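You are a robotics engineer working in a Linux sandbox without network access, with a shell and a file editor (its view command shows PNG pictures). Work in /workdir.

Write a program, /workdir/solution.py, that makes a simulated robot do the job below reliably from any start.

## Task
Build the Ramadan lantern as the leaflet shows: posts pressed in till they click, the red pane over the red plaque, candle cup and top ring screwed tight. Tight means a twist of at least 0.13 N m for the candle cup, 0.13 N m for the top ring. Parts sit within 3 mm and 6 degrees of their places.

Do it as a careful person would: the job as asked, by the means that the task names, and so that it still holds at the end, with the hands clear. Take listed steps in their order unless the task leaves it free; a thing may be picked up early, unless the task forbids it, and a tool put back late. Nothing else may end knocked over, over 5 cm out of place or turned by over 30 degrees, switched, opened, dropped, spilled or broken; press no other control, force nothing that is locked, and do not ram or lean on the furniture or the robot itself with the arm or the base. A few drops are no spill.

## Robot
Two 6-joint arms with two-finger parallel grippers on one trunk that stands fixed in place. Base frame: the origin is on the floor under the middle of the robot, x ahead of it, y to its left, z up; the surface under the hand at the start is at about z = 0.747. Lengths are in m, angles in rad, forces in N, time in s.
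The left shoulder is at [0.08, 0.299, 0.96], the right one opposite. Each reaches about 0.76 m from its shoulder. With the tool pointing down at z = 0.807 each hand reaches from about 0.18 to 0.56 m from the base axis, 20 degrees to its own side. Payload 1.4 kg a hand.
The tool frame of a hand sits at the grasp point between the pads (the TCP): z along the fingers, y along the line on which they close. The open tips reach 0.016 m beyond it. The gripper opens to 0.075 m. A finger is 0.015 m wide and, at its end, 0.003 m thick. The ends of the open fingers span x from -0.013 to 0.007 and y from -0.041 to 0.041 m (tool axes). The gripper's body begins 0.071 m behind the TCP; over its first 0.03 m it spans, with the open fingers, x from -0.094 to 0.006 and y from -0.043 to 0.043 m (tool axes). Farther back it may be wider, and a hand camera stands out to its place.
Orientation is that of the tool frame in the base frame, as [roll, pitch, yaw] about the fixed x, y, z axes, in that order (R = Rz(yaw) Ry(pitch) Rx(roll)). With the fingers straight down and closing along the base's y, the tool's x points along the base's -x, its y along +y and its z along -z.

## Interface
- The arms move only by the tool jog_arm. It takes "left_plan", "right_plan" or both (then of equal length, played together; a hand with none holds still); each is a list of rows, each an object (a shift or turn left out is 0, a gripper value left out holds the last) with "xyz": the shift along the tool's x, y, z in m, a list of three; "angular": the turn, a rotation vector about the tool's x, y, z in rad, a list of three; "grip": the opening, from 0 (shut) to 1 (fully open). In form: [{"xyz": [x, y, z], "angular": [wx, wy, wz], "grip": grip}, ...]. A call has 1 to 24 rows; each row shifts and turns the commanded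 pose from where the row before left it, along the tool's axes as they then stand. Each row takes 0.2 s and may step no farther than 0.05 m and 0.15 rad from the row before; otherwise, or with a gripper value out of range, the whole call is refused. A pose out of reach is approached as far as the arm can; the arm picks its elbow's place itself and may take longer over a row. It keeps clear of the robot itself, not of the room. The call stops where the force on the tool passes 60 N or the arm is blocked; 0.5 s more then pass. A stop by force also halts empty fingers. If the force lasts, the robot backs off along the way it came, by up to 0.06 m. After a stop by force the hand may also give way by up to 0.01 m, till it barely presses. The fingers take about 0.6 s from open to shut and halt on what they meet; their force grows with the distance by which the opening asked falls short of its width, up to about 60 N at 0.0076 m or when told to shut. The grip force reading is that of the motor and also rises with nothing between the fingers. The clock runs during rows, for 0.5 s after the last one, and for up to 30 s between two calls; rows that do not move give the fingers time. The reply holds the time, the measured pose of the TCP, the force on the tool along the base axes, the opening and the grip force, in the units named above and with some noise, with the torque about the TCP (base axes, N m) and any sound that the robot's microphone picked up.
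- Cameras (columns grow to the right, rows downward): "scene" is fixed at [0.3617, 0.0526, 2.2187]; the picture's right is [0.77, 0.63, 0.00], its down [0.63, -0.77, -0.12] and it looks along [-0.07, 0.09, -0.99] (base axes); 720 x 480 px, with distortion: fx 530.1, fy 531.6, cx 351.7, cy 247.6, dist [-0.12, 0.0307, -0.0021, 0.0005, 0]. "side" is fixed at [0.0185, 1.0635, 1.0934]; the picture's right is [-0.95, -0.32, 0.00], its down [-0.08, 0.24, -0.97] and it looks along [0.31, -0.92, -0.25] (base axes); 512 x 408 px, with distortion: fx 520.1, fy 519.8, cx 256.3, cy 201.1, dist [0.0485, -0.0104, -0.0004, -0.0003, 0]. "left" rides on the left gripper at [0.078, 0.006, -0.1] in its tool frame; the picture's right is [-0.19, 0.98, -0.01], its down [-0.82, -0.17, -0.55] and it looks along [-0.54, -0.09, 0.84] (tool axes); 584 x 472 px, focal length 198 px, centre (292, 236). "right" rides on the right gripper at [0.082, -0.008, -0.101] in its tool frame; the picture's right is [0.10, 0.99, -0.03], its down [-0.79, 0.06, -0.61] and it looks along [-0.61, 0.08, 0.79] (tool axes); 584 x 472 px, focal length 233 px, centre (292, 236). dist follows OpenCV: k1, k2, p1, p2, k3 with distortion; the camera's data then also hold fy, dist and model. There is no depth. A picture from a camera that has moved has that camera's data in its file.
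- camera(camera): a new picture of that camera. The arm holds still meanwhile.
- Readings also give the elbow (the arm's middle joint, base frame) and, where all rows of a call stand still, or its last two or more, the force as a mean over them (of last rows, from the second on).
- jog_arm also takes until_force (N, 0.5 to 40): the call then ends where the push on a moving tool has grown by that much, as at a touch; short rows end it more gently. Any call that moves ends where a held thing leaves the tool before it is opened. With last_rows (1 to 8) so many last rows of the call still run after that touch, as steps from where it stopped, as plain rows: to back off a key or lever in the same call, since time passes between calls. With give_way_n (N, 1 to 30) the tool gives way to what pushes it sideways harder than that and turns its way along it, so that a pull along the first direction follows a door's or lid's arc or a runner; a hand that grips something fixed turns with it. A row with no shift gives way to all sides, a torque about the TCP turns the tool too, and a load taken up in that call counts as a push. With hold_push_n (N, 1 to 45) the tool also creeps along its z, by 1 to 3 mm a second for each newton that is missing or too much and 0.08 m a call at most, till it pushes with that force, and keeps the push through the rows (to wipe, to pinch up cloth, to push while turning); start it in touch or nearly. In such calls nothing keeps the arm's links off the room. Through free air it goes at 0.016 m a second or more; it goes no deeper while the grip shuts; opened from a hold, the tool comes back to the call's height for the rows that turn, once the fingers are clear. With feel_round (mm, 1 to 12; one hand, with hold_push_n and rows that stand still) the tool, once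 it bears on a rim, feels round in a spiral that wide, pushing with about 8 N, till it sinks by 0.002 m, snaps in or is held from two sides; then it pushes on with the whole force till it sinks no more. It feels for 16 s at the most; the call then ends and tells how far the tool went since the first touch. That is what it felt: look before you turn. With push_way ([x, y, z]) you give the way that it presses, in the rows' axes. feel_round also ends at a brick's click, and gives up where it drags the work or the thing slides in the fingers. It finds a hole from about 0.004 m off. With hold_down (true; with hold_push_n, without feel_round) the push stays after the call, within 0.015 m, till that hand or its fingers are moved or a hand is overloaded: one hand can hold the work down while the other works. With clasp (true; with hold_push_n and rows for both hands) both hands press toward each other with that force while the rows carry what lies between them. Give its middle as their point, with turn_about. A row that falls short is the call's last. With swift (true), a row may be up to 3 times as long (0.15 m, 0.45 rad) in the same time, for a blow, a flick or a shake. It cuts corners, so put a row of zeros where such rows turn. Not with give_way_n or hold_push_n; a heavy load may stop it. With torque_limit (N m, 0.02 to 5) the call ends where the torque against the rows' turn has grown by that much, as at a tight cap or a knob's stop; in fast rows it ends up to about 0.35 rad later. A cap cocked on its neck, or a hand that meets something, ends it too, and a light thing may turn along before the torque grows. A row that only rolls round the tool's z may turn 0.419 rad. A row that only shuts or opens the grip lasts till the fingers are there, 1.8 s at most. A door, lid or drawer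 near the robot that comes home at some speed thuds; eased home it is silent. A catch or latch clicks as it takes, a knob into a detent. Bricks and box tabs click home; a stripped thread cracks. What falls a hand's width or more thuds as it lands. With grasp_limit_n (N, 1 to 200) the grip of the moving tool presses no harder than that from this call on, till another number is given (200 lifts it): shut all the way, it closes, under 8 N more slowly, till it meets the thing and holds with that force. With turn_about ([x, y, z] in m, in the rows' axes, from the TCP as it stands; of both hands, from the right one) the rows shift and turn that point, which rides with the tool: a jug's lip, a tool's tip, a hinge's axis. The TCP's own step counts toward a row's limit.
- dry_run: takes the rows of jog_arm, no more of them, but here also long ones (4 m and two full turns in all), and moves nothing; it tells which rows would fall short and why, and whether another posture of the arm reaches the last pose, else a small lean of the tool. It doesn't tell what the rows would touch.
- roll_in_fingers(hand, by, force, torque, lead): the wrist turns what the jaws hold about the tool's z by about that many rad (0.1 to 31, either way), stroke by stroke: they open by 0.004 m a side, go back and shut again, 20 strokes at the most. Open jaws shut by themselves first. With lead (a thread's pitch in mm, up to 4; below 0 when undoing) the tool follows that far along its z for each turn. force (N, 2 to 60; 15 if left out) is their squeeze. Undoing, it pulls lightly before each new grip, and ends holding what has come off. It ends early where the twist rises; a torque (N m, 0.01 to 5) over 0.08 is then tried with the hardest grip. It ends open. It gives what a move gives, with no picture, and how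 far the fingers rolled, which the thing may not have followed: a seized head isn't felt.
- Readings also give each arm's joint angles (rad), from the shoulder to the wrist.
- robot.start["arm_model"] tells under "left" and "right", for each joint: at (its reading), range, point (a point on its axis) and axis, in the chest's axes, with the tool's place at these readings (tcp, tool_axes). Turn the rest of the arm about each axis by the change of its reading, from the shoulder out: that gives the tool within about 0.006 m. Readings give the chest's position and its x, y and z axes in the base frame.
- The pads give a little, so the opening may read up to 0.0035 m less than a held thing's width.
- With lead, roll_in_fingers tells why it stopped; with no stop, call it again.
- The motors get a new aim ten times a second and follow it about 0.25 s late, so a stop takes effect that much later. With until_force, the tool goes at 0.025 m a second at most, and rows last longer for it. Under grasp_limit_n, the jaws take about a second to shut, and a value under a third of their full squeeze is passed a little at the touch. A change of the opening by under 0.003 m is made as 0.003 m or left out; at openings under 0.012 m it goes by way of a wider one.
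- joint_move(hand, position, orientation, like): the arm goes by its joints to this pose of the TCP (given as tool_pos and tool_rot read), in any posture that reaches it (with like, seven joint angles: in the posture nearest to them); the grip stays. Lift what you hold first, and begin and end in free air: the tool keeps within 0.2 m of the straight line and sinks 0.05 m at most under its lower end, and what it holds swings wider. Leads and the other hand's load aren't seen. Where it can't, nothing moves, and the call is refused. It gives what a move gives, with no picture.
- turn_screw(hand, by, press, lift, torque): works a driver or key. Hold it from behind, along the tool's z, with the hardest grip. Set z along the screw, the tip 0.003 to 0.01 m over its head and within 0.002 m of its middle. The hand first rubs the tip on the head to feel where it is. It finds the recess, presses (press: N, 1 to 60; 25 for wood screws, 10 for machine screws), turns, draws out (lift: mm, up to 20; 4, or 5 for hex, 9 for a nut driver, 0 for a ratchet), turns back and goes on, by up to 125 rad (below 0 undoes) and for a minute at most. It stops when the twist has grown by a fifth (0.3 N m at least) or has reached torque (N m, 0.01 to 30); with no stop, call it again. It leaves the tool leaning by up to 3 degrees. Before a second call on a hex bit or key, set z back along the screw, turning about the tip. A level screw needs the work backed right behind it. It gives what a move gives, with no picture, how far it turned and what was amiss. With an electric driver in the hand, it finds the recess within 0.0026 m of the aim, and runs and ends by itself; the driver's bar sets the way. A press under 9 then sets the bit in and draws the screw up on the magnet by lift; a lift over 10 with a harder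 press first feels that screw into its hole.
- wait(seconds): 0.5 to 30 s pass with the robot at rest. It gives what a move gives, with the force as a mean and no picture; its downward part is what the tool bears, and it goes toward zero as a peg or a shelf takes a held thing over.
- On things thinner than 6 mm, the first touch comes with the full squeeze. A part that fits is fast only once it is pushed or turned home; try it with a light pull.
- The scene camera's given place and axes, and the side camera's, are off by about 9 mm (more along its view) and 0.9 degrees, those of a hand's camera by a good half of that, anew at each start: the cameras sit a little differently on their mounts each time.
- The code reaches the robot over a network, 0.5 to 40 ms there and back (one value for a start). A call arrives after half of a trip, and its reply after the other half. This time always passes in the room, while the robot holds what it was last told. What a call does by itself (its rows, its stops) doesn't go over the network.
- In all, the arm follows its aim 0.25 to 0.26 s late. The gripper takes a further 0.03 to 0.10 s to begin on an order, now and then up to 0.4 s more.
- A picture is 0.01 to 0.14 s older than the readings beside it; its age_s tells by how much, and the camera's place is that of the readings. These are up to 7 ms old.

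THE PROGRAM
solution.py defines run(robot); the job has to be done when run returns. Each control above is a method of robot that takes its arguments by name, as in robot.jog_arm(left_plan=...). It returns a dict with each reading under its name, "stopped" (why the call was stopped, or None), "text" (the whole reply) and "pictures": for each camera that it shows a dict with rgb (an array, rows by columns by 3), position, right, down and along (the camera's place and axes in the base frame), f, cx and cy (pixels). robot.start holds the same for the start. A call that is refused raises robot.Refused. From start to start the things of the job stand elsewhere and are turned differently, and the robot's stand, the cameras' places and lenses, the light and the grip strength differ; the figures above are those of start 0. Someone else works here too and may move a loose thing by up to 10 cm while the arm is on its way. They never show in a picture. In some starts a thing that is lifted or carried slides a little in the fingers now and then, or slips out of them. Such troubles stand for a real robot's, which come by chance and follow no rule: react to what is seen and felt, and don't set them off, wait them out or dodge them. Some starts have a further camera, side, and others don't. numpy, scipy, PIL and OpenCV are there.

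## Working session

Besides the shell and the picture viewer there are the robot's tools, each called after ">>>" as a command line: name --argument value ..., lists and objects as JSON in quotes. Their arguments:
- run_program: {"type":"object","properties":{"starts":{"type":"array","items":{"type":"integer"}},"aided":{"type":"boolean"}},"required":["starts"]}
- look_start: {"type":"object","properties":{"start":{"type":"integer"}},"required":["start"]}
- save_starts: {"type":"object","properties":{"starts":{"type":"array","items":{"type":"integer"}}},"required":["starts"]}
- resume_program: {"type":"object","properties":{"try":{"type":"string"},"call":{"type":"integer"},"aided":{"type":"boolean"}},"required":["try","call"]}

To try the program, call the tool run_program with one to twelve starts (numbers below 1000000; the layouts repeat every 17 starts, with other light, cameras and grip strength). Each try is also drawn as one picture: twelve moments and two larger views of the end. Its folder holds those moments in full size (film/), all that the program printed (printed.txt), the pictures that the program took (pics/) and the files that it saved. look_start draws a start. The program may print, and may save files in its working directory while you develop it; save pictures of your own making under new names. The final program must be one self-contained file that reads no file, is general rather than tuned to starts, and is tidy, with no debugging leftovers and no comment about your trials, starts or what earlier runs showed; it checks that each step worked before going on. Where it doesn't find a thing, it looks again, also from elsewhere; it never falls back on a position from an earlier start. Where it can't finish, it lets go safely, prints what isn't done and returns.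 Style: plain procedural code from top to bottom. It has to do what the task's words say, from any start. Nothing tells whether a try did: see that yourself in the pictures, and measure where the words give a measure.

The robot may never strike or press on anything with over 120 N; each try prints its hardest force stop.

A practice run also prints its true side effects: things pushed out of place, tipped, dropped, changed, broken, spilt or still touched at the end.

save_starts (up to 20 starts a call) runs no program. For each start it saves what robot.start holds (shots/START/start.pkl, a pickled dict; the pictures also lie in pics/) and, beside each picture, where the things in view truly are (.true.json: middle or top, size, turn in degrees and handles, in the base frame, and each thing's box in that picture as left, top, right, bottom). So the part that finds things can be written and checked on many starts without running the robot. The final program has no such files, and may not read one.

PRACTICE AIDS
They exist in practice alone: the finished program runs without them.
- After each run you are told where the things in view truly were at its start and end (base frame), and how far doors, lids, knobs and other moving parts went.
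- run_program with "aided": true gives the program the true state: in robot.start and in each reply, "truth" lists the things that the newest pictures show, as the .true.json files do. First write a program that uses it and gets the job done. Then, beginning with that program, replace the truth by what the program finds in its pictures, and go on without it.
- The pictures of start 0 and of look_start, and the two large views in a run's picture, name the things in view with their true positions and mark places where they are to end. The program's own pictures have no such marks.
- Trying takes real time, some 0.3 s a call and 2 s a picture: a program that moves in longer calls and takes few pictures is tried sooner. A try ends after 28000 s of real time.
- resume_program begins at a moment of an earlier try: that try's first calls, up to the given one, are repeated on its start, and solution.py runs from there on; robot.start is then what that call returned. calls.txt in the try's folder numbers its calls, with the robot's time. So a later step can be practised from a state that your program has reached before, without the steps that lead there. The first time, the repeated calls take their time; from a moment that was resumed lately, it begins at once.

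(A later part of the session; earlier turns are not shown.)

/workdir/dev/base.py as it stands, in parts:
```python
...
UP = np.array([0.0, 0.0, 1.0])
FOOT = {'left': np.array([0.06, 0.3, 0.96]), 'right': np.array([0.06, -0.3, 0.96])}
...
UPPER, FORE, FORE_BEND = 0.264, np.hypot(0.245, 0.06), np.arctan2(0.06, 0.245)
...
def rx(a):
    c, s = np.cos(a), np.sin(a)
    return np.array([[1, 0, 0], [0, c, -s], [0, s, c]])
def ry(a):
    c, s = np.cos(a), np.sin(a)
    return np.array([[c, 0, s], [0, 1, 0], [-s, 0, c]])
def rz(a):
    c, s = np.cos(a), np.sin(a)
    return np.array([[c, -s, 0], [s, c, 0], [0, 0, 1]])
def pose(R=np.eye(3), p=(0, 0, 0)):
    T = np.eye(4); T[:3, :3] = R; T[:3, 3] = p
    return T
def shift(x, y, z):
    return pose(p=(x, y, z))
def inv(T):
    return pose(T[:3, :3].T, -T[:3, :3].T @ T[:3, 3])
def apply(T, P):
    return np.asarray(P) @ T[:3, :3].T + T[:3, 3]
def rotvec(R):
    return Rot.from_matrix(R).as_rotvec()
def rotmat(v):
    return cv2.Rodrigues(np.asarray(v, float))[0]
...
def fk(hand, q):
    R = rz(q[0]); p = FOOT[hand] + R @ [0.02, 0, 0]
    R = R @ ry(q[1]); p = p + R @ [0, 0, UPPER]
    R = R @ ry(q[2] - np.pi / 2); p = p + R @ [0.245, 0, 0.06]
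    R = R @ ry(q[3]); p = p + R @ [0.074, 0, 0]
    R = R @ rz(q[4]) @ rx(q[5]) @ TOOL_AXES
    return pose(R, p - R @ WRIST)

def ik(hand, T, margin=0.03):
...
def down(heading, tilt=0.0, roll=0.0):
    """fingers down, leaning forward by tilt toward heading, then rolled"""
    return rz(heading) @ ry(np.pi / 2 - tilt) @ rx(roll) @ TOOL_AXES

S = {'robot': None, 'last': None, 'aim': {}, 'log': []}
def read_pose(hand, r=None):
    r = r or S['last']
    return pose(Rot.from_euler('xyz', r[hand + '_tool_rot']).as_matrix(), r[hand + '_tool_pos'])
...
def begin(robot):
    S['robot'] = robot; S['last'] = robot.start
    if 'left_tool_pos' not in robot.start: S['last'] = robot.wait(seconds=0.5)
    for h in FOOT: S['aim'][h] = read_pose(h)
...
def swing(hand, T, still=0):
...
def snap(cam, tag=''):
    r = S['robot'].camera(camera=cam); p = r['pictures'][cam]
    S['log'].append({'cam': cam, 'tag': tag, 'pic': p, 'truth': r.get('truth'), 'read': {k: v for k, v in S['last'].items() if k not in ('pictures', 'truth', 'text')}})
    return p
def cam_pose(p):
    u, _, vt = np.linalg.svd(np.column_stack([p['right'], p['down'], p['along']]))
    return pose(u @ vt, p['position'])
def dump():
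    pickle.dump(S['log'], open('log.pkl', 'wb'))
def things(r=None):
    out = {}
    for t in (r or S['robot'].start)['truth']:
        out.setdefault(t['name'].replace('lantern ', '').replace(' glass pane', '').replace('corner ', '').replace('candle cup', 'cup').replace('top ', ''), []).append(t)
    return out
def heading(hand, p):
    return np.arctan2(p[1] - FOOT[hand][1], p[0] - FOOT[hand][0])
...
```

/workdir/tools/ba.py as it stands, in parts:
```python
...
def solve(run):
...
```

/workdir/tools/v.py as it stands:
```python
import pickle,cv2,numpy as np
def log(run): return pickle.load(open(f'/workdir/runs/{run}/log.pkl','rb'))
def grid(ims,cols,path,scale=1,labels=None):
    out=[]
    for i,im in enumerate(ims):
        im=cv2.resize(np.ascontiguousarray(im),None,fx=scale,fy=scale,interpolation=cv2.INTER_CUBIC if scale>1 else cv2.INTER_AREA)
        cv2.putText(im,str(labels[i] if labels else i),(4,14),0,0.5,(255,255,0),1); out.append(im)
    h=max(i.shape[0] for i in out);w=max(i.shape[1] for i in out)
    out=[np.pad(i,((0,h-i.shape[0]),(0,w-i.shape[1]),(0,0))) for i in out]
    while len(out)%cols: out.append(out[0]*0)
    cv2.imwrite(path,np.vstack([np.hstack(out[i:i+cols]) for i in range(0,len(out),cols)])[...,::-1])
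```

```bash
cd /workdir && cat > dev/cal.py <<'E'

LINK_MASS = ((1, 1.2), (2, 0.9), (3, 0.45), (4, 0.35), (5, 0.65))
def gravity_torque(hand, q):
    R = rz(q[0]); p1 = R @ [0.02, 0, 0]; axes = [UP, R[:, 1], R[:, 1], R[:, 1]]
    R = R @ ry(q[1]); p2 = p1 + R @ [0, 0, UPPER]
    R = R @ ry(q[2] - np.pi / 2); p3 = p2 + R @ [0.245, 0, 0.06]
    R = R @ ry(q[3]); p4 = p3 + R @ [0.074, 0, 0]; axes.append(R[:, 2])
    z = (R @ rz(q[4]))[:, 0]; axes.append(z)
    at = np.array([p1, p1, p2, p3, p4, p4])
    centre = np.array([p1, (p1 + p2) / 2, (p2 + p3) / 2, (p3 + p4) / 2, p4 + 0.02 * z, p4 + 0.08 * z])
    mass = np.array([0, 1.2, 0.9, 0.45, 0.35, 0.65])
    lever = np.cumsum((mass[:, None] * centre)[::-1], 0)[::-1] - np.cumsum(mass[::-1])[::-1, None] * at
    return (np.cross(lever, -9.81 * UP) * axes).sum(1)

NK = 30
def tool_true(hand, q, k, tau=None):
    tau = gravity_torque(hand, q) if tau is None else tau
    B = shift(*FOOT[hand]) @ pose(rotmat(k[21:24]), k[18:21]) @ shift(*-FOOT[hand])
    return B @ fk(hand, q + k[:6] + k[6:12] * tau + k[24:30] * (q - [0, 0.3, 1.5, 1.2, 0, 0]))
def mount_true(M0, k):
    return M0 @ pose(rotmat(k[15:18]), k[12:15])

def features(rgb, f, mask):
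    sift = cv2.SIFT_create(nfeatures=1200, contrastThreshold=0.015, enable_precise_upscale=True)
    k, d = sift.detectAndCompute(cv2.cvtColor(rgb, cv2.COLOR_RGB2GRAY), mask)
    d = np.sqrt(d / d.sum(1, keepdims=True))
    return (np.array([x.pt for x in k]) + 0.5 - [292, 236]) / f, d

def tracks(N, D, C, f):
    par = {}
    def find(a):
        while par.setdefault(a, a) != a: a = par[a]
        return a
    for i in range(len(N)):
        for j in range(i):
            s = D[i] @ D[j].T; best = s.argmax(1); n = np.arange(len(s)); s1 = s[n, best]; s[n, best] = 0
            ok = (1 - s1) < 0.6 * (1 - s.max(1))
            m = np.c_[n, best][ok]; a, b = N[i][m[:, 0]], N[j][m[:, 1]]
            A = np.c_[a, np.ones(len(a))] @ C[i][:3, :3].T; B = np.c_[b, np.ones(len(a))] @ C[j][:3, :3].T
            nn = np.cross(A, C[i][:3, 3] - C[j][:3, 3])
            ok = (np.abs((nn * B).sum(1)) < 0.15 * np.linalg.norm(B, axis=1) * np.linalg.norm(nn, axis=1)) & (np.linalg.norm(a - b, axis=1) > 0.02)
            if ok.sum() < 14: continue
            E, inl = cv2.findEssentialMat(a[ok], b[ok], np.eye(3), cv2.RANSAC, 0.99, 0.9 / f, 200)
            if inl is None or inl.sum() < 12: continue
            for p, q in m[ok][inl.ravel() > 0]: par[find((i, p))] = find((j, q))
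    tr = {}
    for a in list(par): tr.setdefault(find(a), []).append(a)
    tr = [t for t in tr.values() if len(t) >= 3 and len({a for a, _ in t}) == len(t)]
    O = np.array([(i, n, *N[i][p]) for n, t in enumerate(tr) for i, p in t])
    return O[:, 0].astype(int), O[:, 1].astype(int), O[:, 2:]

def adjust(cams_of, sigma, ci, pi, uv, f, slack=(0.0003, 0.001), x0=None, iters=25):
    """cams_of(x) -> poses; each picture has a little slack of its own"""
    nk = len(sigma); x = np.zeros(nk) if x0 is None else x0.copy(); C = np.array(cams_of(x)); nc, npt = len(C), pi.max() + 1
    mid = C[:, :3, 3].mean(0); own = np.zeros((nc, 6))
    ray = np.einsum('nij,nj->ni', C[ci, :3, :3], np.c_[uv, np.ones(len(uv))]); ray /= np.linalg.norm(ray, axis=1)[:, None]
    first = np.unique(pi, return_index=True)[1]
    dist = np.clip((0.76 - C[ci[first], 2, 3]) / np.minimum(ray[first, 2], -1e-3), 0.2, 1.0)
    X = np.c_[C[ci[first], :3, 3] + ray[first] * dist[:, None] - mid, np.ones(npt)]
    prior = np.r_[1 / sigma ** 2, np.tile(np.repeat(1 / np.array(slack) ** 2, 3), nc)] * 0.3 ** 2
    for it in range(iters):
        X /= np.linalg.norm(X, axis=1)[:, None]
        C0 = np.array(cams_of(x)); C = np.array([c @ pose(rotmat(o[3:]), o[:3]) for c, o in zip(C0, own)])
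        if it % 8 == 0:
            G = np.zeros((nc * 6, nk))
            for j in np.where(sigma > 1e-7)[0]:
                Dl = np.linalg.inv(C0) @ np.array(cams_of(x + 1e-5 * np.eye(nk)[j]))
                G[:, j] = np.c_[Dl[:, :3, 3], rotvec(Dl[:, :3, :3])].ravel() / 1e-5
            G = np.c_[G, np.eye(nc * 6)]
        Rt = C[ci, :3, :3].transpose(0, 2, 1); P = np.concatenate([Rt, -Rt @ (C[ci, :3, 3] - mid)[:, :, None]], 2)
        Y = np.einsum('nij,nj->ni', P, X[pi]); z = np.maximum(Y[:, 2:], 0.02); r = (Y[:, :2] / z - uv) * f
        e = np.linalg.norm(r, axis=1); w = (Y[:, 2] > 0.02) / np.sqrt(1 + (e / max(0.4, 60 * 0.7 ** it)) ** 2)
        Jp = np.zeros((len(z), 2, 3)); Jp[:, 0, 0] = Jp[:, 1, 1] = 1; Jp[:, :, 2] = -Y[:, :2] / z; Jp *= (f * w / z[:, 0])[:, None, None]
        JX = Jp @ P; Jc = np.concatenate([-Jp * X[pi, 3, None, None], np.cross(Jp, Y[:, None])], 2); r = r * w[:, None]
        V = X[:, :, None] * X[:, None] * 1e6 + np.eye(4) * 30; gX = np.zeros((npt, 4))
        np.add.at(V, pi, JX.transpose(0, 2, 1) @ JX); np.add.at(gX, pi, np.einsum('nij,ni->nj', JX, r))
        Vi = np.linalg.inv(V); dc = np.zeros(nc * 6)
        W = np.zeros((npt, nc, 6, 4)); W[pi, ci] = Jc.transpose(0, 2, 1) @ JX; W = W.reshape(npt, nc * 6, 4)
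        if it >= 3:
            U = np.zeros((nc, 6, nc, 6)); g = np.zeros((nc, 6))
            np.add.at(U, (ci, slice(None), ci), Jc.transpose(0, 2, 1) @ Jc); np.add.at(g, ci, np.einsum('nij,ni->nj', Jc, r))
            WV = W @ Vi
            H = U.reshape(nc * 6, -1) - np.tensordot(WV, W, ([0, 2], [0, 2])); g = g.ravel() - np.einsum('pij,pj->i', WV, gX)
            H = G.T @ H @ G + np.diag(prior)
            d = -np.linalg.solve(H, G.T @ g + prior * np.r_[x, own.ravel()])
            x = x + d[:nk]; own = own + d[nk:].reshape(nc, 6); dc = G @ d
        X = X - np.einsum('pij,pj->pi', Vi, gX + np.einsum('pij,i->pj', W, dc))
    good = (np.bincount(pi[e < 0.8], minlength=npt) >= 3) & (X[:, 3] > 0.3)
    return {'x': x, 'own': own, 'P': X[good, :3] / X[good, 3:] + mid, 'e': e, 'C': C, 'sd': 0.3 * np.sqrt(np.diag(np.linalg.inv(H)))[:nk], 'n': np.bincount(pi[e < 0.8], minlength=npt)[good],
            'cost': (0.16 * np.log(1 + (e / 0.4) ** 2)).sum() / 0.09 + (prior * np.r_[x, own.ravel()] ** 2).sum() / 0.09}
E
cat > tools/cal2.py <<'E'
import sys,os,time; sys.path.insert(0,'/workdir/tools')
from v import *
exec(open('/workdir/dev/base.py').read());exec(open('/workdir/dev/cal.py').read())
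np.set_printoptions(precision=1,suppress=True,linewidth=190)
for run in sys.argv[1:]:
    L=[e for e in log(run) if e['tag']=='survey'];h='left'
    f=L[0]['pic']['f'];C=[cam_pose(e['pic']) for e in L]
    fn=f'/workdir/runs/{run}/tr.pkl';t=time.time()
    if not os.path.exists(fn):
        ims=np.array([e['pic']['rgb'] for e in L]); g=ims.mean(3)
        hand=(np.percentile(g,85,axis=0)<62)&(np.arange(472)[:,None]>190)
        mask=(~(cv2.dilate(hand.astype(np.uint8),np.ones((9,9)))>0)).astype(np.uint8)
        N,D=zip(*[features(i,f,mask) for i in ims]);pickle.dump(tracks(N,D,C,f),open(fn,'wb'))
    ci,pi,uv=pickle.load(open(fn,'rb'));print(run,len(ci),pi.max(),time.time()-t)
    Ms=[inv(read_pose(h,e['read']))@c for e,c in zip(L,C)];M0=pose(Rot.from_matrix([m[:3,:3] for m in Ms]).mean().as_matrix(),np.mean([m[:3,3] for m in Ms],0))
    print('mount scatter',np.std([m[:3,3] for m in Ms],0)*1000,np.std([rotvec((inv(M0)@m)[:3,:3]) for m in Ms],0)*1000)
    Q=[ik(h,c@inv(M0),-0.1) for c in C];TA=[gravity_torque(h,q) for q in Q]
    for name,flex,base,gain in (('off',0,0,0),('flex',1,0,0),('gain',1,0,1)):
        sg=np.r_[1e-9,[0.04]*5,np.array([0,.003,.003,.02,.03,0])*flex+1e-9,[0.006]*3,[0.01]*3,[0.01*base+1e-9]*6,[0.01*gain+1e-9]*6]
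        t=time.time();o=adjust(lambda k:[tool_true(h,q,k,ta)@mount_true(M0,k) for q,ta in zip(Q,TA)],sg,ci,pi,uv,f)
        x=o['x']*1000;print(name,'t %.1f'%(time.time()-t),'cost %.0f'%o['cost'],'med %.3f'%np.median(o['e']),'own',o['own'].std(0)*10000,'\n   off',x[:6],'flex',x[6:12],'mount',x[12:18],'gain',x[24:])
        P=o['P'][o['n']>=5];P=P[(P[:,2]>0.72)&(P[:,2]<0.80)&(P[:,0]<0.5)]
        rng=np.random.default_rng(0);best=None
        for i in range(2000):
            s=P[rng.choice(len(P),3,False)];c=np.linalg.lstsq(np.c_[s[:,:2]-[.35,.4],np.ones(3)],s[:,2],rcond=None)[0];ok=np.abs(np.c_[P[:,:2]-[.35,.4],np.ones(len(P))]@c-P[:,2])<0.001
            if best is None or ok.sum()>best.sum(): best=ok
        print('   plane',best.sum(),len(P),np.linalg.lstsq(np.c_[P[best,:2]-[.35,.4],np.ones(best.sum())],P[best,2],rcond=None)[0]*1000)
        if name=='flex': print('   sd',o['sd'][:18]*1000);pickle.dump({**o,'M0':M0},open(f'/workdir/runs/{run}/cal.pkl','wb'))
E
python3 tools/cal2.py 004_start0 004_start17 004_start10
```

```text
004_start0 6894 1276 13.890992641448975
mount scatter [0.1 0.2 0.2] [1.2 0.9 0.8]
off t 1.6 cost 16670 med 0.237 own [ 2.9  2.9  2.2 12.4 15.8 15.7] 
   off [ 0.  13.2 -5.4 53.9 22.  -7.9] flex [0. 0. 0. 0. 0. 0.] mount [ -0.6  -6.1 -15.4  -6.    1.   -0.5] gain [0. 0. 0. 0. 0. 0.]
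   plane 12 37 [-119.5  -16.6  766.9]
flex t 1.7 cost 16613 med 0.234 own [ 2.6  2.4  2.   7.2 12.5 10. ] 
   off [ 0.   6.3 -7.9 51.8 22.7 -8. ] flex [ 0.   0.6  1.1  6.3 23.3  0. ] mount [ -0.5  -7.1 -13.3  -5.3   0.4  -0.9] gain [0. 0. 0. 0. 0. 0.]
   plane 13 40 [-108.3  -12.6  765.1]
   sd [0.  1.2 5.5 1.7 0.4 9.5 0.  0.1 1.  1.2 1.7 0.  1.3 0.2 0.2 0.3 5.2 7.9]
gain t 1.8 cost 16588 med 0.234 own [ 2.5  2.5  1.9  7.1 11.7  9.1] 
   off [ 0.   8.7 -7.4 52.1 22.8 -8. ] flex [ 0.  -0.1  1.4  5.6 15.2  0. ] mount [ -0.5  -7.  -13.4  -5.4   0.3  -0.9] gain [ 1.   3.4 -1.9 -1.6 -4.2 -0.8]
   plane 13 44 [-68.6  -4.5 766.9]
004_start17 7344 1378 15.807391881942749
mount scatter [0.2 0.2 0.2] [1.  0.9 0.9]
off t 1.6 cost 19196 med 0.254 own [ 2.7  3.3  2.4 13.1 15.6 15.9] 
   off [ 0.  13.2 -3.8 51.7 21.4 -6.2] flex [0. 0. 0. 0. 0. 0.] mount [-2.1 -0.8  5.7  4.9  0.4  0.9] gain [0. 0. 0. 0. 0. 0.]
   plane 13 48 [-40.   15.3 765.5]
flex t 1.7 cost 18948 med 0.250 own [ 2.5  2.8  2.4  7.8 11.4 11.3] 
   off [ 0.   5.4 -7.9 50.1 22.2 -6.3] flex [ 0.   0.7  1.4  6.1 22.4  0. ] mount [-2.1 -1.8  7.9  5.5 -0.3  0.4] gain [0. 0. 0. 0. 0. 0.]
   plane 12 52 [-76.4   2.3 763.9]
   sd [0.  1.2 5.4 1.6 0.4 9.5 0.  0.1 1.  1.2 1.7 0.  1.2 0.2 0.2 0.5 5.2 8. ]
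gain t 2.1 cost 18940 med 0.248 own [ 2.5  2.8  2.4  7.6 11.  11.1] 
   off [ 0.   7.3 -7.2 48.8 22.3 -6.3] flex [ 0.   0.3  1.7  6.6 11.1  0. ] mount [-2.1 -1.7  7.9  5.4 -0.4  0.4] gain [ 0.6  2.2 -1.   0.5 -5.9 -0.5]
   plane 13 53 [-95.4   2.7 766.8]
004_start10 4769 1011 13.733953714370728
mount scatter [0.2 0.2 0.2] [0.9 0.8 0.7]
off t 1.3 cost 10971 med 0.241 own [ 2.3  2.   2.6 12.  14.2 12.8] 
   off [  0.   11.4   1.  -29.    8.2  -0. ] flex [0. 0. 0. 0. 0. 0.] mount [-2.9  2.8  3.7 -9.9  0.7  1.7] gain [0. 0. 0. 0. 0. 0.]
   plane 8 22 [  2.4  -6.5 777.6]
flex t 1.8 cost 10747 med 0.237 own [ 2.3  1.8  2.1  7.5 10.4  7.1] 
   off [  0.    0.1   9.4 -30.1   9.5  -0.2] flex [ 0.   0.8 -0.6  6.  23.9  0. ] mount [-2.7  1.5  6.  -9.4 -0.1  1. ] gain [0. 0. 0. 0. 0. 0.]
   plane 8 22 [-104.1    0.2  777.1]
   sd [0.  1.3 6.3 1.8 0.5 9.5 0.  0.1 1.1 1.5 1.8 0.  1.1 0.2 0.2 0.3 6.2 7.3]
gain t 1.5 cost 10733 med 0.237 own [ 2.3  1.9  2.1  7.3 10.2  6.8] 
   off [  0.    1.9   6.1 -29.4   9.5  -0.3] flex [ 0.   0.5  0.1  4.1 10.   0. ] mount [-2.7  1.7  6.3 -9.3 -0.1  1. ] gain [-1.4 -0.4 -2.2 -2.4 -7.7 -0.2]
   plane 8 22 [-104.3    0.3  777.6]
```

```bash
cd /workdir && cat > dev/x2.py <<'E'
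def run(robot):
    begin(robot); th = things()
    mount = {h: inv(read_pose(h)) @ cam_pose(robot.start['pictures'][h]) for h in FOOT}
    def cam_at(h, R, p):
        return pose(R, np.array(p) - R @ mount[h][:3, 3])
    def visit(h, T, tag, high=0.96):
        A = S['aim'][h].copy()
        if ik(h, T) is None: print('skip', tag); return
        if A[2, 3] < high: A[2, 3] = high; swing(h, A)
        B = T.copy(); B[2, 3] = max(high, T[2, 3]); swing(h, B); swing(h, T, still=3); snap(h, tag)
    swing('left', pose(down(0.8), [0.25, 0.48, 1.0]))
    h = 'right'; rng = np.random.default_rng(2); n = 0
    while n < 24:
        p = np.array([rng.uniform(0.25, 0.42), rng.uniform(-0.35, 0.15), rng.uniform(0.94, 1.05)])
        T = pose(down(heading(h, p), rng.uniform(0, 0.7)) @ rx(rng.uniform(-0.4, 0.4)) @ rz(rng.uniform(-1.7, 1.7)), p)
        if ik(h, T, 0.1) is None: continue
        swing(h, T, still=2); snap(h, 'survey'); n += 1
    ro = np.array(th['roof'][0]['centre'])
    visit(h, cam_at(h, down(0.7), [ro[0] - 0.02, ro[1] - 0.02, 0.98]), 'roof')
    visit(h, cam_at(h, down(0.8, 0.7), [ro[0] - 0.045, ro[1] - 0.045, 0.905]), 'roof')
    visit(h, cam_at(h, down(0.8, 0.7), [ro[0] - 0.02, ro[1] - 0.02, 0.885]), 'roof')
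    visit(h, cam_at(h, down(0.4, 0.6), [0.36, -0.16, 0.915]), 'candle')
    visit(h, pose(down(-0.8), [0.25, -0.48, 1.0]), 'park')
    h = 'left'; pl = np.array(th['plinth'][0]['centre'])
    for y in (0.28, 0.17, 0.06):
        for z in (0.97, 0.87):
            visit(h, pose(down(0, 0.45), [0.49 if z < 0.9 else 0.55, y, z]), 'leaflet')
        swing(h, pose(down(0, 0.45), [0.45, y, 0.96]))
    visit(h, cam_at(h, down(-0.5, 0), [pl[0] - 0.04, pl[1] + 0.02, 0.905]), 'plinth')
    visit(h, cam_at(h, down(-0.5, 0, 1.5), [pl[0], pl[1], 0.905]), 'plinth')
    visit(h, cam_at(h, down(-0.5, 0, -1.5), [pl[0], pl[1], 0.905]), 'plinth')
    visit(h, cam_at(h, down(-0.5, 0.5), [pl[0] - 0.07, pl[1] + 0.04, 0.85]), 'plinth')
    visit(h, cam_at(h, down(-0.5, 0.6), [pl[0] - 0.03, pl[1] + 0.03, 0.83]), 'plinth')
    visit(h, cam_at(h, down(0.1, 0.5), [0.235, 0.345, 0.855]), 'cup')
    visit(h, cam_at(h, down(0.5, 0.6), [0.305, 0.47, 0.935]), 'post')
    visit(h, cam_at(h, down(0.7, 0.6), [0.23, 0.46, 0.935]), 'post')
    visit(h, cam_at(h, down(0.7, 0.1), [0.385, 0.555, 0.995]), 'ring')
    swing(h, pose(down(0.0), [0.3, 0.3, 1.0]))
    dump()
E
cat dev/base.py dev/x2.py > solution.py
```

```text
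(no output)
```

>>> run_program --starts '[0]' --aided true

```text
start 0: the program ran to its end; ended at 173 s after 124 calls; force stops 0; side effects: none; picture: runs/005_start0/film.png
truly, at the start (base frame, m): lantern plinth middle [0.357, 0.129, 0.761], turned 100.0 degrees; lantern candle middle [0.394, -0.147, 0.788], turned -9.0 degrees; red glass pane middle [0.232, -0.193, 0.809], turned -107.0 degrees; blue glass pane middle [0.422, -0.215, 0.809], turned 86.0 degrees; yellow glass pane middle [0.331, -0.239, 0.809], turned 83.0 degrees; green glass pane middle [0.309, -0.222, 0.809], turned -100.0 degrees; lantern roof middle [0.287, -0.075, 0.8], turned 28.0 degrees; candle cup middle [0.265, 0.347, 0.773], turned -63.0 degrees; corner post middle [0.239, 0.555, 0.816], turned -89.0 degrees; corner post middle [0.242, 0.469, 0.815], turned -99.0 degrees; corner post middle [0.292, 0.574, 0.815], turned 98.0 degrees; corner post middle [0.328, 0.484, 0.815], turned 78.0 degrees; top ring middle [0.4, 0.588, 0.76], turned 19.0 degrees; post board middle [0.345, 0.463, 0.758], turned -89.0 degrees; pane board middle [0.355, -0.173, 0.762], turned -97.0 degrees; lantern leaflet middle [0.604, 0.169, 0.88], turned -89.0 degrees
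truly, at the end (base frame, m): lantern plinth middle [0.357, 0.129, 0.761], turned 100.0 degrees; lantern candle middle [0.394, -0.147, 0.788], turned -9.0 degrees; red glass pane middle [0.232, -0.193, 0.809], turned -107.0 degrees; blue glass pane middle [0.422, -0.215, 0.809], turned 86.0 degrees; yellow glass pane middle [0.331, -0.239, 0.809], turned 83.0 degrees; green glass pane middle [0.309, -0.222, 0.809], turned -100.0 degrees; lantern roof middle [0.287, -0.075, 0.8], turned 28.0 degrees; candle cup middle [0.265, 0.347, 0.773], turned -63.0 degrees; corner post middle [0.239, 0.555, 0.816], turned -89.0 degrees; corner post middle [0.242, 0.469, 0.815], turned -99.0 degrees; corner post middle [0.292, 0.574, 0.815], turned 98.0 degrees; corner post middle [0.328, 0.484, 0.815], turned 78.0 degrees; top ring middle [0.4, 0.588, 0.76], turned 19.0 degrees; post board middle [0.345, 0.463, 0.758], turned -89.0 degrees; lantern leaflet middle [0.604, 0.169, 0.88], turned -89.0 degrees; pane board middle [0.355, -0.173, 0.762], turned -97.0 degrees
skip leaflet
skip ring
```

```bash
cd /workdir; python3 - <<'E'
import sys; sys.path.insert(0,'/workdir/tools')
from v import *
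L=log('005_start0'); print([(i,e['tag']) for i,e in enumerate(L) if e['tag']!='survey'])
grid([e['pic']['rgb'][300:20:-1,480:100:-1] for e in L if e['tag']=='leaflet'],2,'/workdir/view/a.png',1.9)
E
```

```text
[(24, 'roof'), (25, 'roof'), (26, 'roof'), (27, 'candle'), (28, 'park'), (29, 'leaflet'), (30, 'leaflet'), (31, 'leaflet'), (32, 'leaflet'), (33, 'leaflet'), (34, 'plinth'), (35, 'plinth'), (36, 'plinth'), (37, 'plinth'), (38, 'plinth'), (39, 'cup'), (40, 'post'), (41, 'post')]
```

View /workdir/view/a.png

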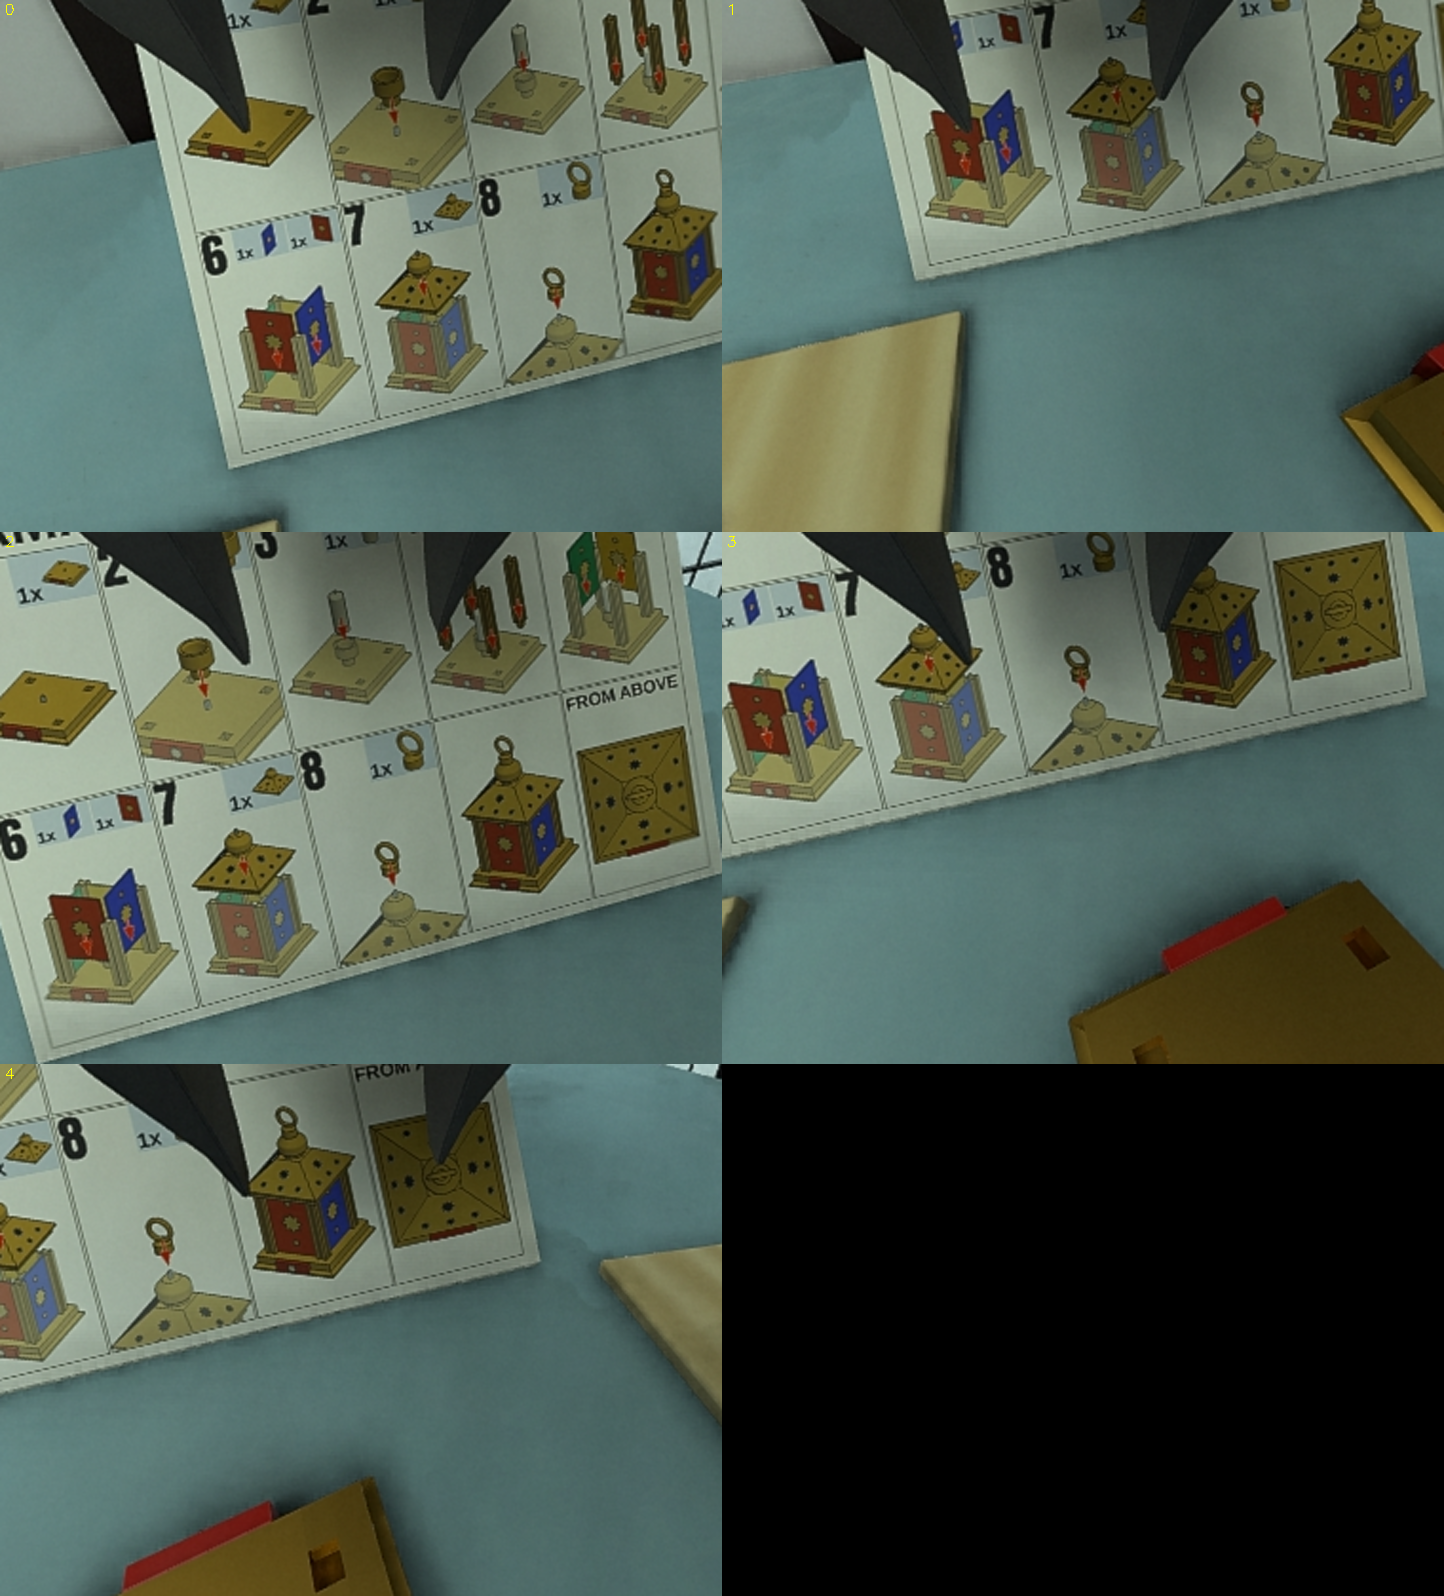

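```bash
cd /workdir; ls -l --time-style=full-iso runs/004_start*/{solution.py,log.pkl,film.png} | cut -c30-; python3 - <<'E'
import sys; sys.path.insert(0,'/workdir/tools')
from v import *
L=log('005_start0'); ii=(25,26,27,35,37,38,39,40)
grid([L[i]['pic']['rgb'][:290,40:540] for i in ii],2,'/workdir/view/a.png',1.45,ii)
E
```

```text
8472 1970-01-01 00:00:00.000000000 +0000 runs/004_start0/film.png
9328 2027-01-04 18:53:26.483739800 +0000 runs/004_start0/log.pkl
6768 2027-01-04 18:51:23.246806294 +0000 runs/004_start0/solution.py
9698 1970-01-01 00:00:00.000000000 +0000 runs/004_start10/film.png
2781 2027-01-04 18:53:30.187739634 +0000 runs/004_start10/log.pkl
6768 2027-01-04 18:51:28.575479170 +0000 runs/004_start10/solution.py
1098 1970-01-01 00:00:00.000000000 +0000 runs/004_start17/film.png
0975 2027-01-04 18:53:26.311739808 +0000 runs/004_start17/log.pkl
6768 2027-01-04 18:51:23.168223183 +0000 runs/004_start17/solution.py
```

View /workdir/view/a.png

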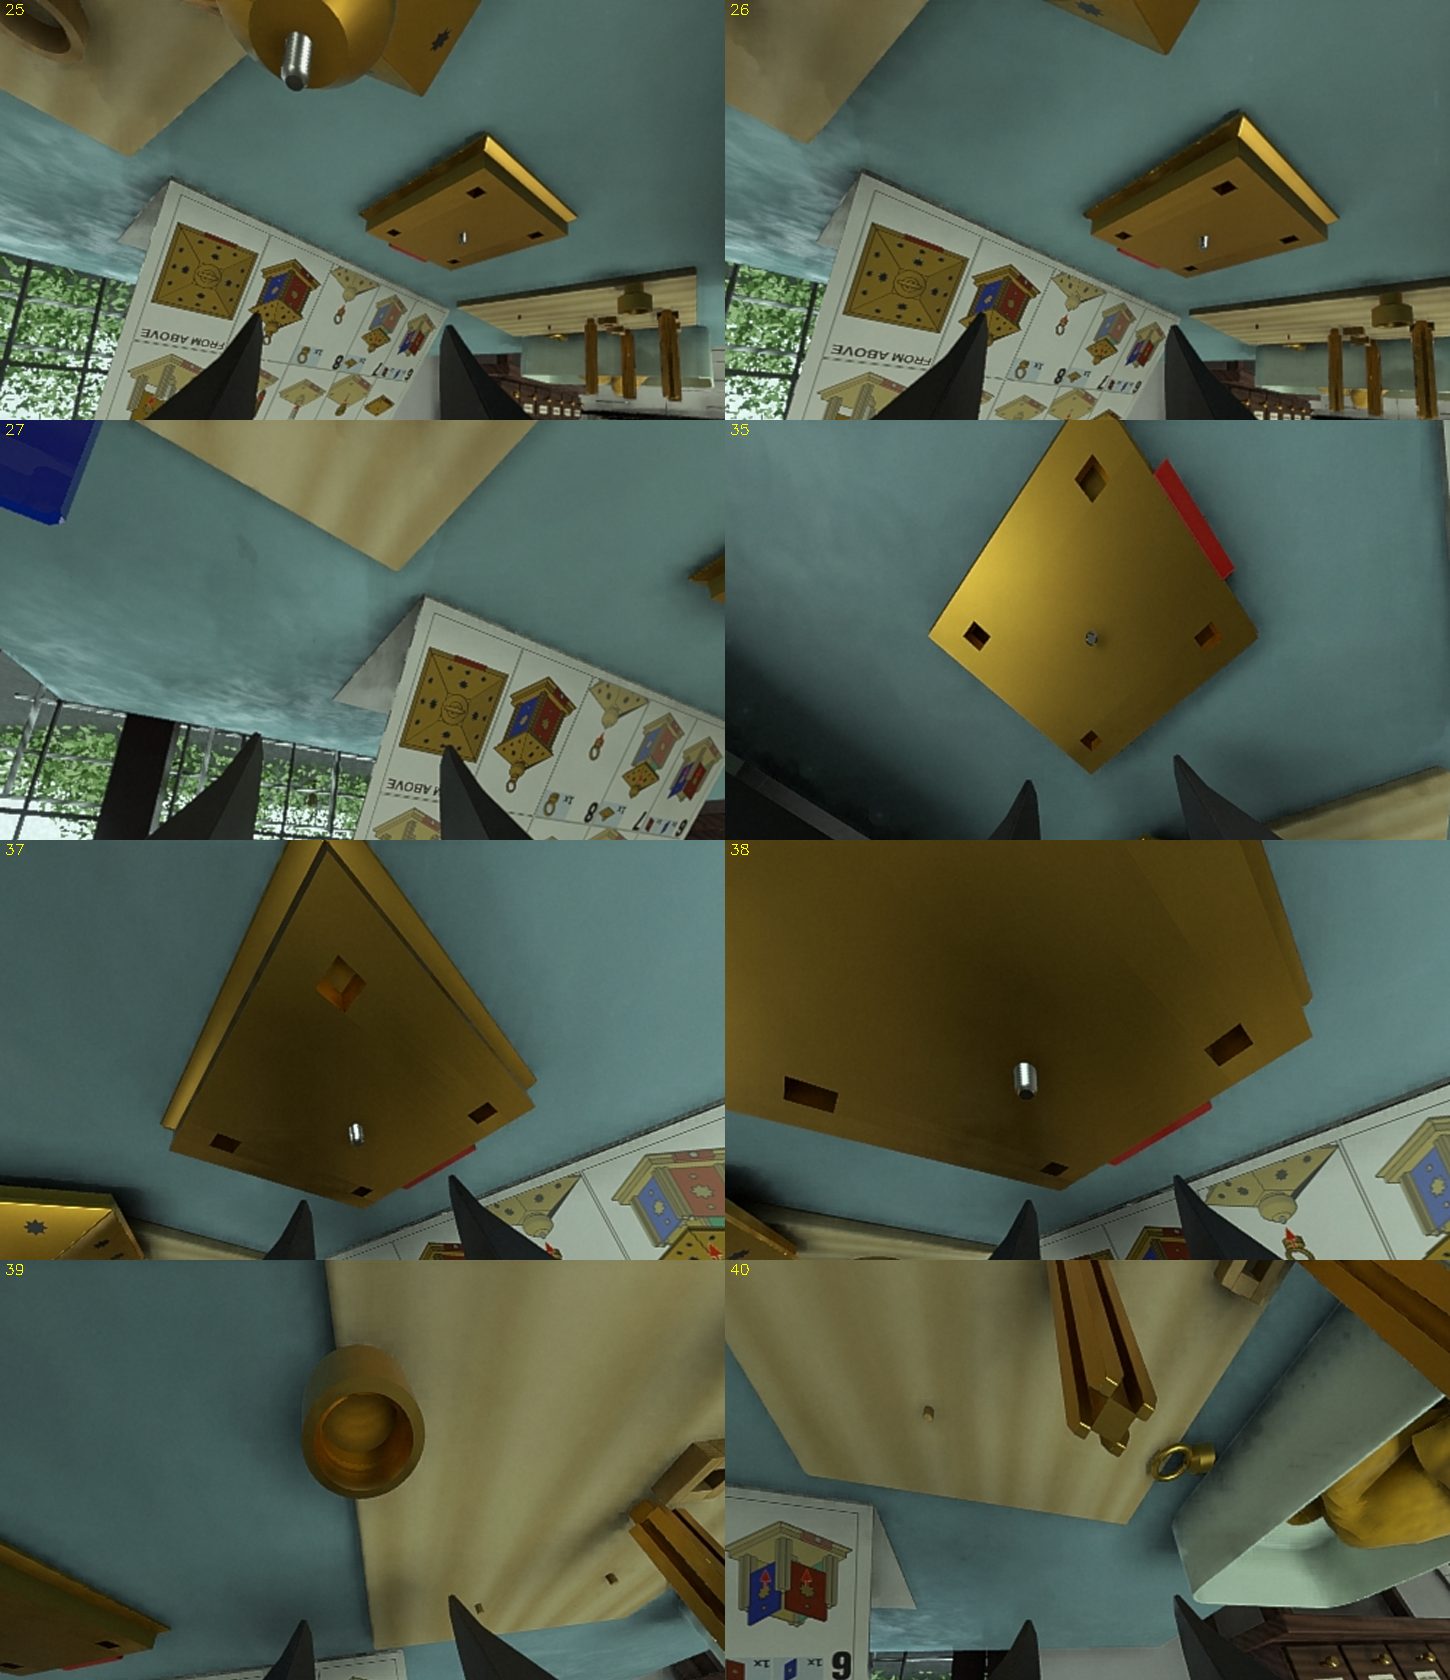

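```bash
cd /workdir; cat > tools/cal3.py <<'E'
import sys,os,time; sys.path.insert(0,'/workdir/tools')
from v import *
exec(open('/workdir/dev/base.py').read());exec(open('/workdir/dev/cal.py').read())
np.set_printoptions(precision=1,suppress=True,linewidth=190)
L=[e for e in log('004_start0')+log('005_start0') if e['cam'] in FOOT and e['tag']!='fingers']
H=[e['cam'] for e in L];C=[cam_pose(e['pic']) for e in L];mask={};M0={}
for h in FOOT:
    g=np.array([e['pic']['rgb'].mean(2) for e in L if e['cam']==h])
    hand=(np.percentile(g,85,axis=0)<62)&(np.arange(472)[:,None]>190)
    mask[h]=(~(cv2.dilate(hand.astype(np.uint8),np.ones((9,9)))>0)).astype(np.uint8)
    Ms=[inv(read_pose(h,e['read']))@c for e,c in zip(L,C) if e['cam']==h];M0[h]=pose(Rot.from_matrix([m[:3,:3] for m in Ms]).mean().as_matrix(),np.mean([m[:3,3] for m in Ms],0))
fn='/workdir/runs/005_start0/tr.pkl'
if not os.path.exists(fn):
    N,D=zip(*[features(e['pic']['rgb'],e['pic']['f'],mask[e['cam']]) for e in L]);pickle.dump(tracks(N,D,C,210),open(fn,'wb'))
ci,pi,uv=pickle.load(open(fn,'rb'))
Q=[ik(h,c@inv(M0[h]),-0.1) for h,c in zip(H,C)];TA=[gravity_torque(h,q) for h,q in zip(H,Q)]
for base in (0,1):
    s1=np.r_[1e-9,[0.04]*5,np.array([0,.003,.003,.02,.03,0])+1e-9,[0.006]*3,[0.01]*3,[1e-9]*12];s2=s1.copy();s2[0]=0.04;s2[18:24]+=0.01*base
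    def cams(x):
        K={'left':x[:NK],'right':x[NK:]}
        return [tool_true(h,q,K[h],ta)@mount_true(M0[h],K[h]) for h,q,ta in zip(H,Q,TA)]
    o=adjust(cams,np.r_[s1,s2],ci,pi,uv,210)
    print('cost %.0f'%o['cost'],'med %.3f'%np.median(o['e']),'own',o['own'].std(0)*10000)
    for x in o['x'].reshape(2,-1)*1000: print('   off',x[:6],'flex',x[6:12],'mount',x[12:18],'base',x[18:24])
pickle.dump({**o,'M0':M0,'views':[{'rgb':e['pic']['rgb'],'f':e['pic']['f'],'T':c,'tag':e['tag'],'hand':e['cam']} for e,c in zip(L,o['C'])]},open('/workdir/view/cal0.pkl','wb'))
E
python3 tools/cal3.py
cat > dev/edge.py <<'E'

def project(view, P):
    Y = (np.asarray(P) - view['T'][:3, 3]) @ view['T'][:3, :3]
    return Y[..., :2] / np.maximum(Y[..., 2:], 1e-4) * view['f'] + [291.5, 235.5]
def ray(view, uv):
    uv = np.asarray(uv, float)
    d = np.concatenate([(uv - [291.5, 235.5]) / view['f'], np.ones(uv.shape[:-1] + (1,))], -1) @ view['T'][:3, :3].T
    return d / np.linalg.norm(d, axis=-1, keepdims=True)
def sample(img, uv):
    uv = np.asarray(uv, np.float32)
    return cv2.remap(img, uv[..., 0], uv[..., 1], cv2.INTER_CUBIC, borderMode=cv2.BORDER_REPLICATE)
def seg(a, b, n, trim=0.12):
    a, b = np.asarray(a, float), np.asarray(b, float)
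    t = np.linspace(trim, 1 - trim, n)[:, None] if n > 1 else np.array([[0.5]])
    return np.c_[a + t * (b - a), np.tile((b - a) / np.linalg.norm(b - a), (n, 1))]
def square(cx, cy, half, z, n, trim=0.12):
    c = [(cx + half * a, cy + half * b, z) for a, b in ((1, -1), (1, 1), (-1, 1), (-1, -1))]
    return np.vstack([seg(c[i], c[(i + 1) % 4], n, trim) for i in range(4)])
def fit_edges(views, model, x, sigma, reach=(6, 4, 2.5, 1.5, 1.5), floor=4.0):
    """model(x, eye) -> (n, 7): point, tangent, weight"""
    x0 = np.array(x, float); x = x0.copy(); sigma = np.asarray(sigma, float)
    for R in reach:
        J, r, W = [], [], []
        for v in views:
            E = model(x, v['T'][:3, 3]); uv = project(v, E[:, :3]); t = project(v, E[:, :3] + 1e-4 * E[:, 3:6]) - uv
            n = np.c_[-t[:, 1], t[:, 0]] / (np.linalg.norm(t, axis=1)[:, None] + 1e-12)
            ok = (E[:, 6] > 0) & (uv > 3).all(1) & (uv < [580, 468]).all(1)
            if 'free' in v: ok[ok] &= v['free'][uv[ok, 1].astype(int), uv[ok, 0].astype(int)]
            if not ok.any(): continue
            s = np.arange(-R - 1, R + 1.01, 0.5)
            prof = sample(np.sqrt(v['rgb'].astype(np.float32)) * 16, uv[ok, None] + s[None, :, None] * n[ok, None])
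            g = np.linalg.norm(prof[:, 2:] - prof[:, :-2], axis=2)
            peak = (g[:, 1:-1] >= g[:, :-2]) & (g[:, 1:-1] > g[:, 2:])
            sc = np.where(peak, np.minimum(g[:, 1:-1], 30) * np.exp(-0.7 * (s[2:-2] / R) ** 2), 0); k = sc.argmax(1); i = np.arange(len(k))
            a, b, c = g[i, k], g[i, k + 1], g[i, k + 2]
            d = s[k + 2] + 0.25 * np.clip((a - c) / np.minimum(a - 2 * b + c, -1e-6), -1, 1)
            w = E[ok, 6] * np.clip((b - floor) / 12, 0, 1) * (sc[i, k] > 0)
            J.append(np.stack([((project(v, model(x + 1e-5 * e, v['T'][:3, 3])[ok, :3]) - uv[ok]) * n[ok]).sum(1) / 1e-5 for e in np.eye(len(x))], 1)); r.append(d); W.append(w)
        J, r, W = np.vstack(J), np.concatenate(r), np.concatenate(W); d = np.zeros(len(x))
        for c in (R, R / 2, R / 3, R / 4, R / 4):
            w = W / (1 + ((r - J @ d) / c) ** 2) ** 2; H = J.T @ (J * w[:, None]) + np.diag(0.5 ** 2 / sigma ** 2)
            d = np.linalg.solve(H, J.T @ (w * r) + 0.5 ** 2 * (x0 - x) / sigma ** 2)
        x = x + d
    e = np.abs(r - J @ d)
    return x, float((W * (e < 0.7)).sum() / len(W)), float(np.median(e[W > 0.3]))
def draw(v, E, zoom=4, pad=12):
    uv = project(v, E[E[:, 6] > 0, :3]); a = np.clip(uv.min(0) - pad, 0, [570, 460]).astype(int); b = np.clip(uv.max(0) + pad, a + 8, [584, 472]).astype(int)
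    zoom = min(zoom, 480 / max(b - a))
    im = cv2.resize(v['rgb'][a[1]:b[1], a[0]:b[0]], None, fx=zoom, fy=zoom, interpolation=cv2.INTER_CUBIC)
    for p in (uv - a + 0.5) * zoom - 0.5:
        if np.abs(p).max() < 5000: cv2.circle(im, tuple(np.round(p * 16).astype(int)), 14, (255, 0, 255), -1, cv2.LINE_AA, 4)
    return im
E
cat > tools/t1.py <<'E'
import sys; sys.path.insert(0,'/workdir/tools')
from v import *
for f in ('base','cal','edge'): exec(open(f'/workdir/dev/{f}.py').read())
np.set_printoptions(precision=2,suppress=True,linewidth=190)
c=pickle.load(open('/workdir/view/cal0.pkl','rb'));V=c['views']
def tri(obs):
    A=np.zeros((3,3));b=np.zeros(3)
    for v,uv in obs:
        d=ray(v,uv);M=np.eye(3)-np.outer(d,d);A+=M;b+=M@v['T'][:3,3]
    return np.linalg.solve(A,b)
def px(x,y): return ((x%725)/1.45+40,(y%420)/1.45)
top=tri([(V[45+35],px(1091,638)),(V[45+37],px(358,1142)),(V[45+38],px(1026,1094)),(V[45+26],px(1203,247))]);print(top*1000)
def model(x,eye):
    T=pose(rotmat([x[3],x[4],0])@rz(x[5]),x[:3])
    E=np.vstack([square(0,0,x[6],0,14)]+[square(a*x[7],b*x[7],x[8],0,3,0.25) for a in (1,-1) for b in (1,-1)])
    return np.c_[apply(T,E[:,:3]),E[:,3:]@T[:3,:3].T,np.ones(len(E))]
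v=V[45+35];d=ray(v,[px(929,635),px(1258,635),px(976,636),px(1208,636)]);P=v['T'][:3,3]+d*((top[2]-0.007-v['T'][2,3])/d[:,2:]);print(np.linalg.norm(P[0]-P[1])/2**1.5,np.linalg.norm(P[2]-P[3])/2**1.5)
x=[*top[:2],top[2]-.007,0,0,np.radians(100),0.057,0.04,0.0043]
vs=[v for v in V if v['tag'] in('plinth','roof')]
x,q,e=fit_edges(vs,model,x,[1]*8+[0.0003],reach=(10,8,6,4,3,2,1.5,1.5));print(x*1000,np.degrees(x[5]),q,e)
grid([draw(v,model(x,None)) for v in vs[:6]],3,'/workdir/view/a.png')
E
python3 tools/t1.py
```

```text
cost 34528 med 0.306 own [ 4.6  4.6  4.1 14.3 18.9 16.3]
   off [  0.   14.  -13.1  50.   26.2 -13.4] flex [ 0.   0.2  1.6  6.3 28.   0. ] mount [ -0.   -7.3 -12.9  -4.4  -0.1  -1.8] base [0. 0. 0. 0. 0. 0.]
   off [ 54.2 -27.2  36.8 -46.6 -78.2  48.8] flex [ 0.   2.  -2.3 -1.3 13.6  0. ] mount [ 0.  -0.6 -1.2 -2.7 -3.5  1. ] base [0. 0. 0. 0. 0. 0.]
cost 32329 med 0.270 own [ 2.8  2.7  2.   8.6 13.2 10.5]
   off [ 0.   6.8 -7.6 50.6 23.6 -8.5] flex [ 0.   0.5  1.2  6.2 24.6  0. ] mount [ -0.6  -7.  -13.3  -5.1   0.2  -1.1] base [0. 0. 0. 0. 0. 0.]
   off [ 29.8   5.3  -9.6 -48.2 -81.2  37.3] flex [ 0.   1.4  1.4  6.6 17.4  0. ] mount [-0.1 -2.8  1.3 -3.2 -1.8  1.4] base [-18.1   3.9   0.9   6.5  -9.1   1.9]
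[344.09 131.87 773.87]
0.055679789904652104 0.03933578182112
[ 344.09  131.46  765.81    0.66   11.87 1745.03   56.53   39.56    4.65] 99.9830919737038 0.8500264446541762 0.19983454259987168
```

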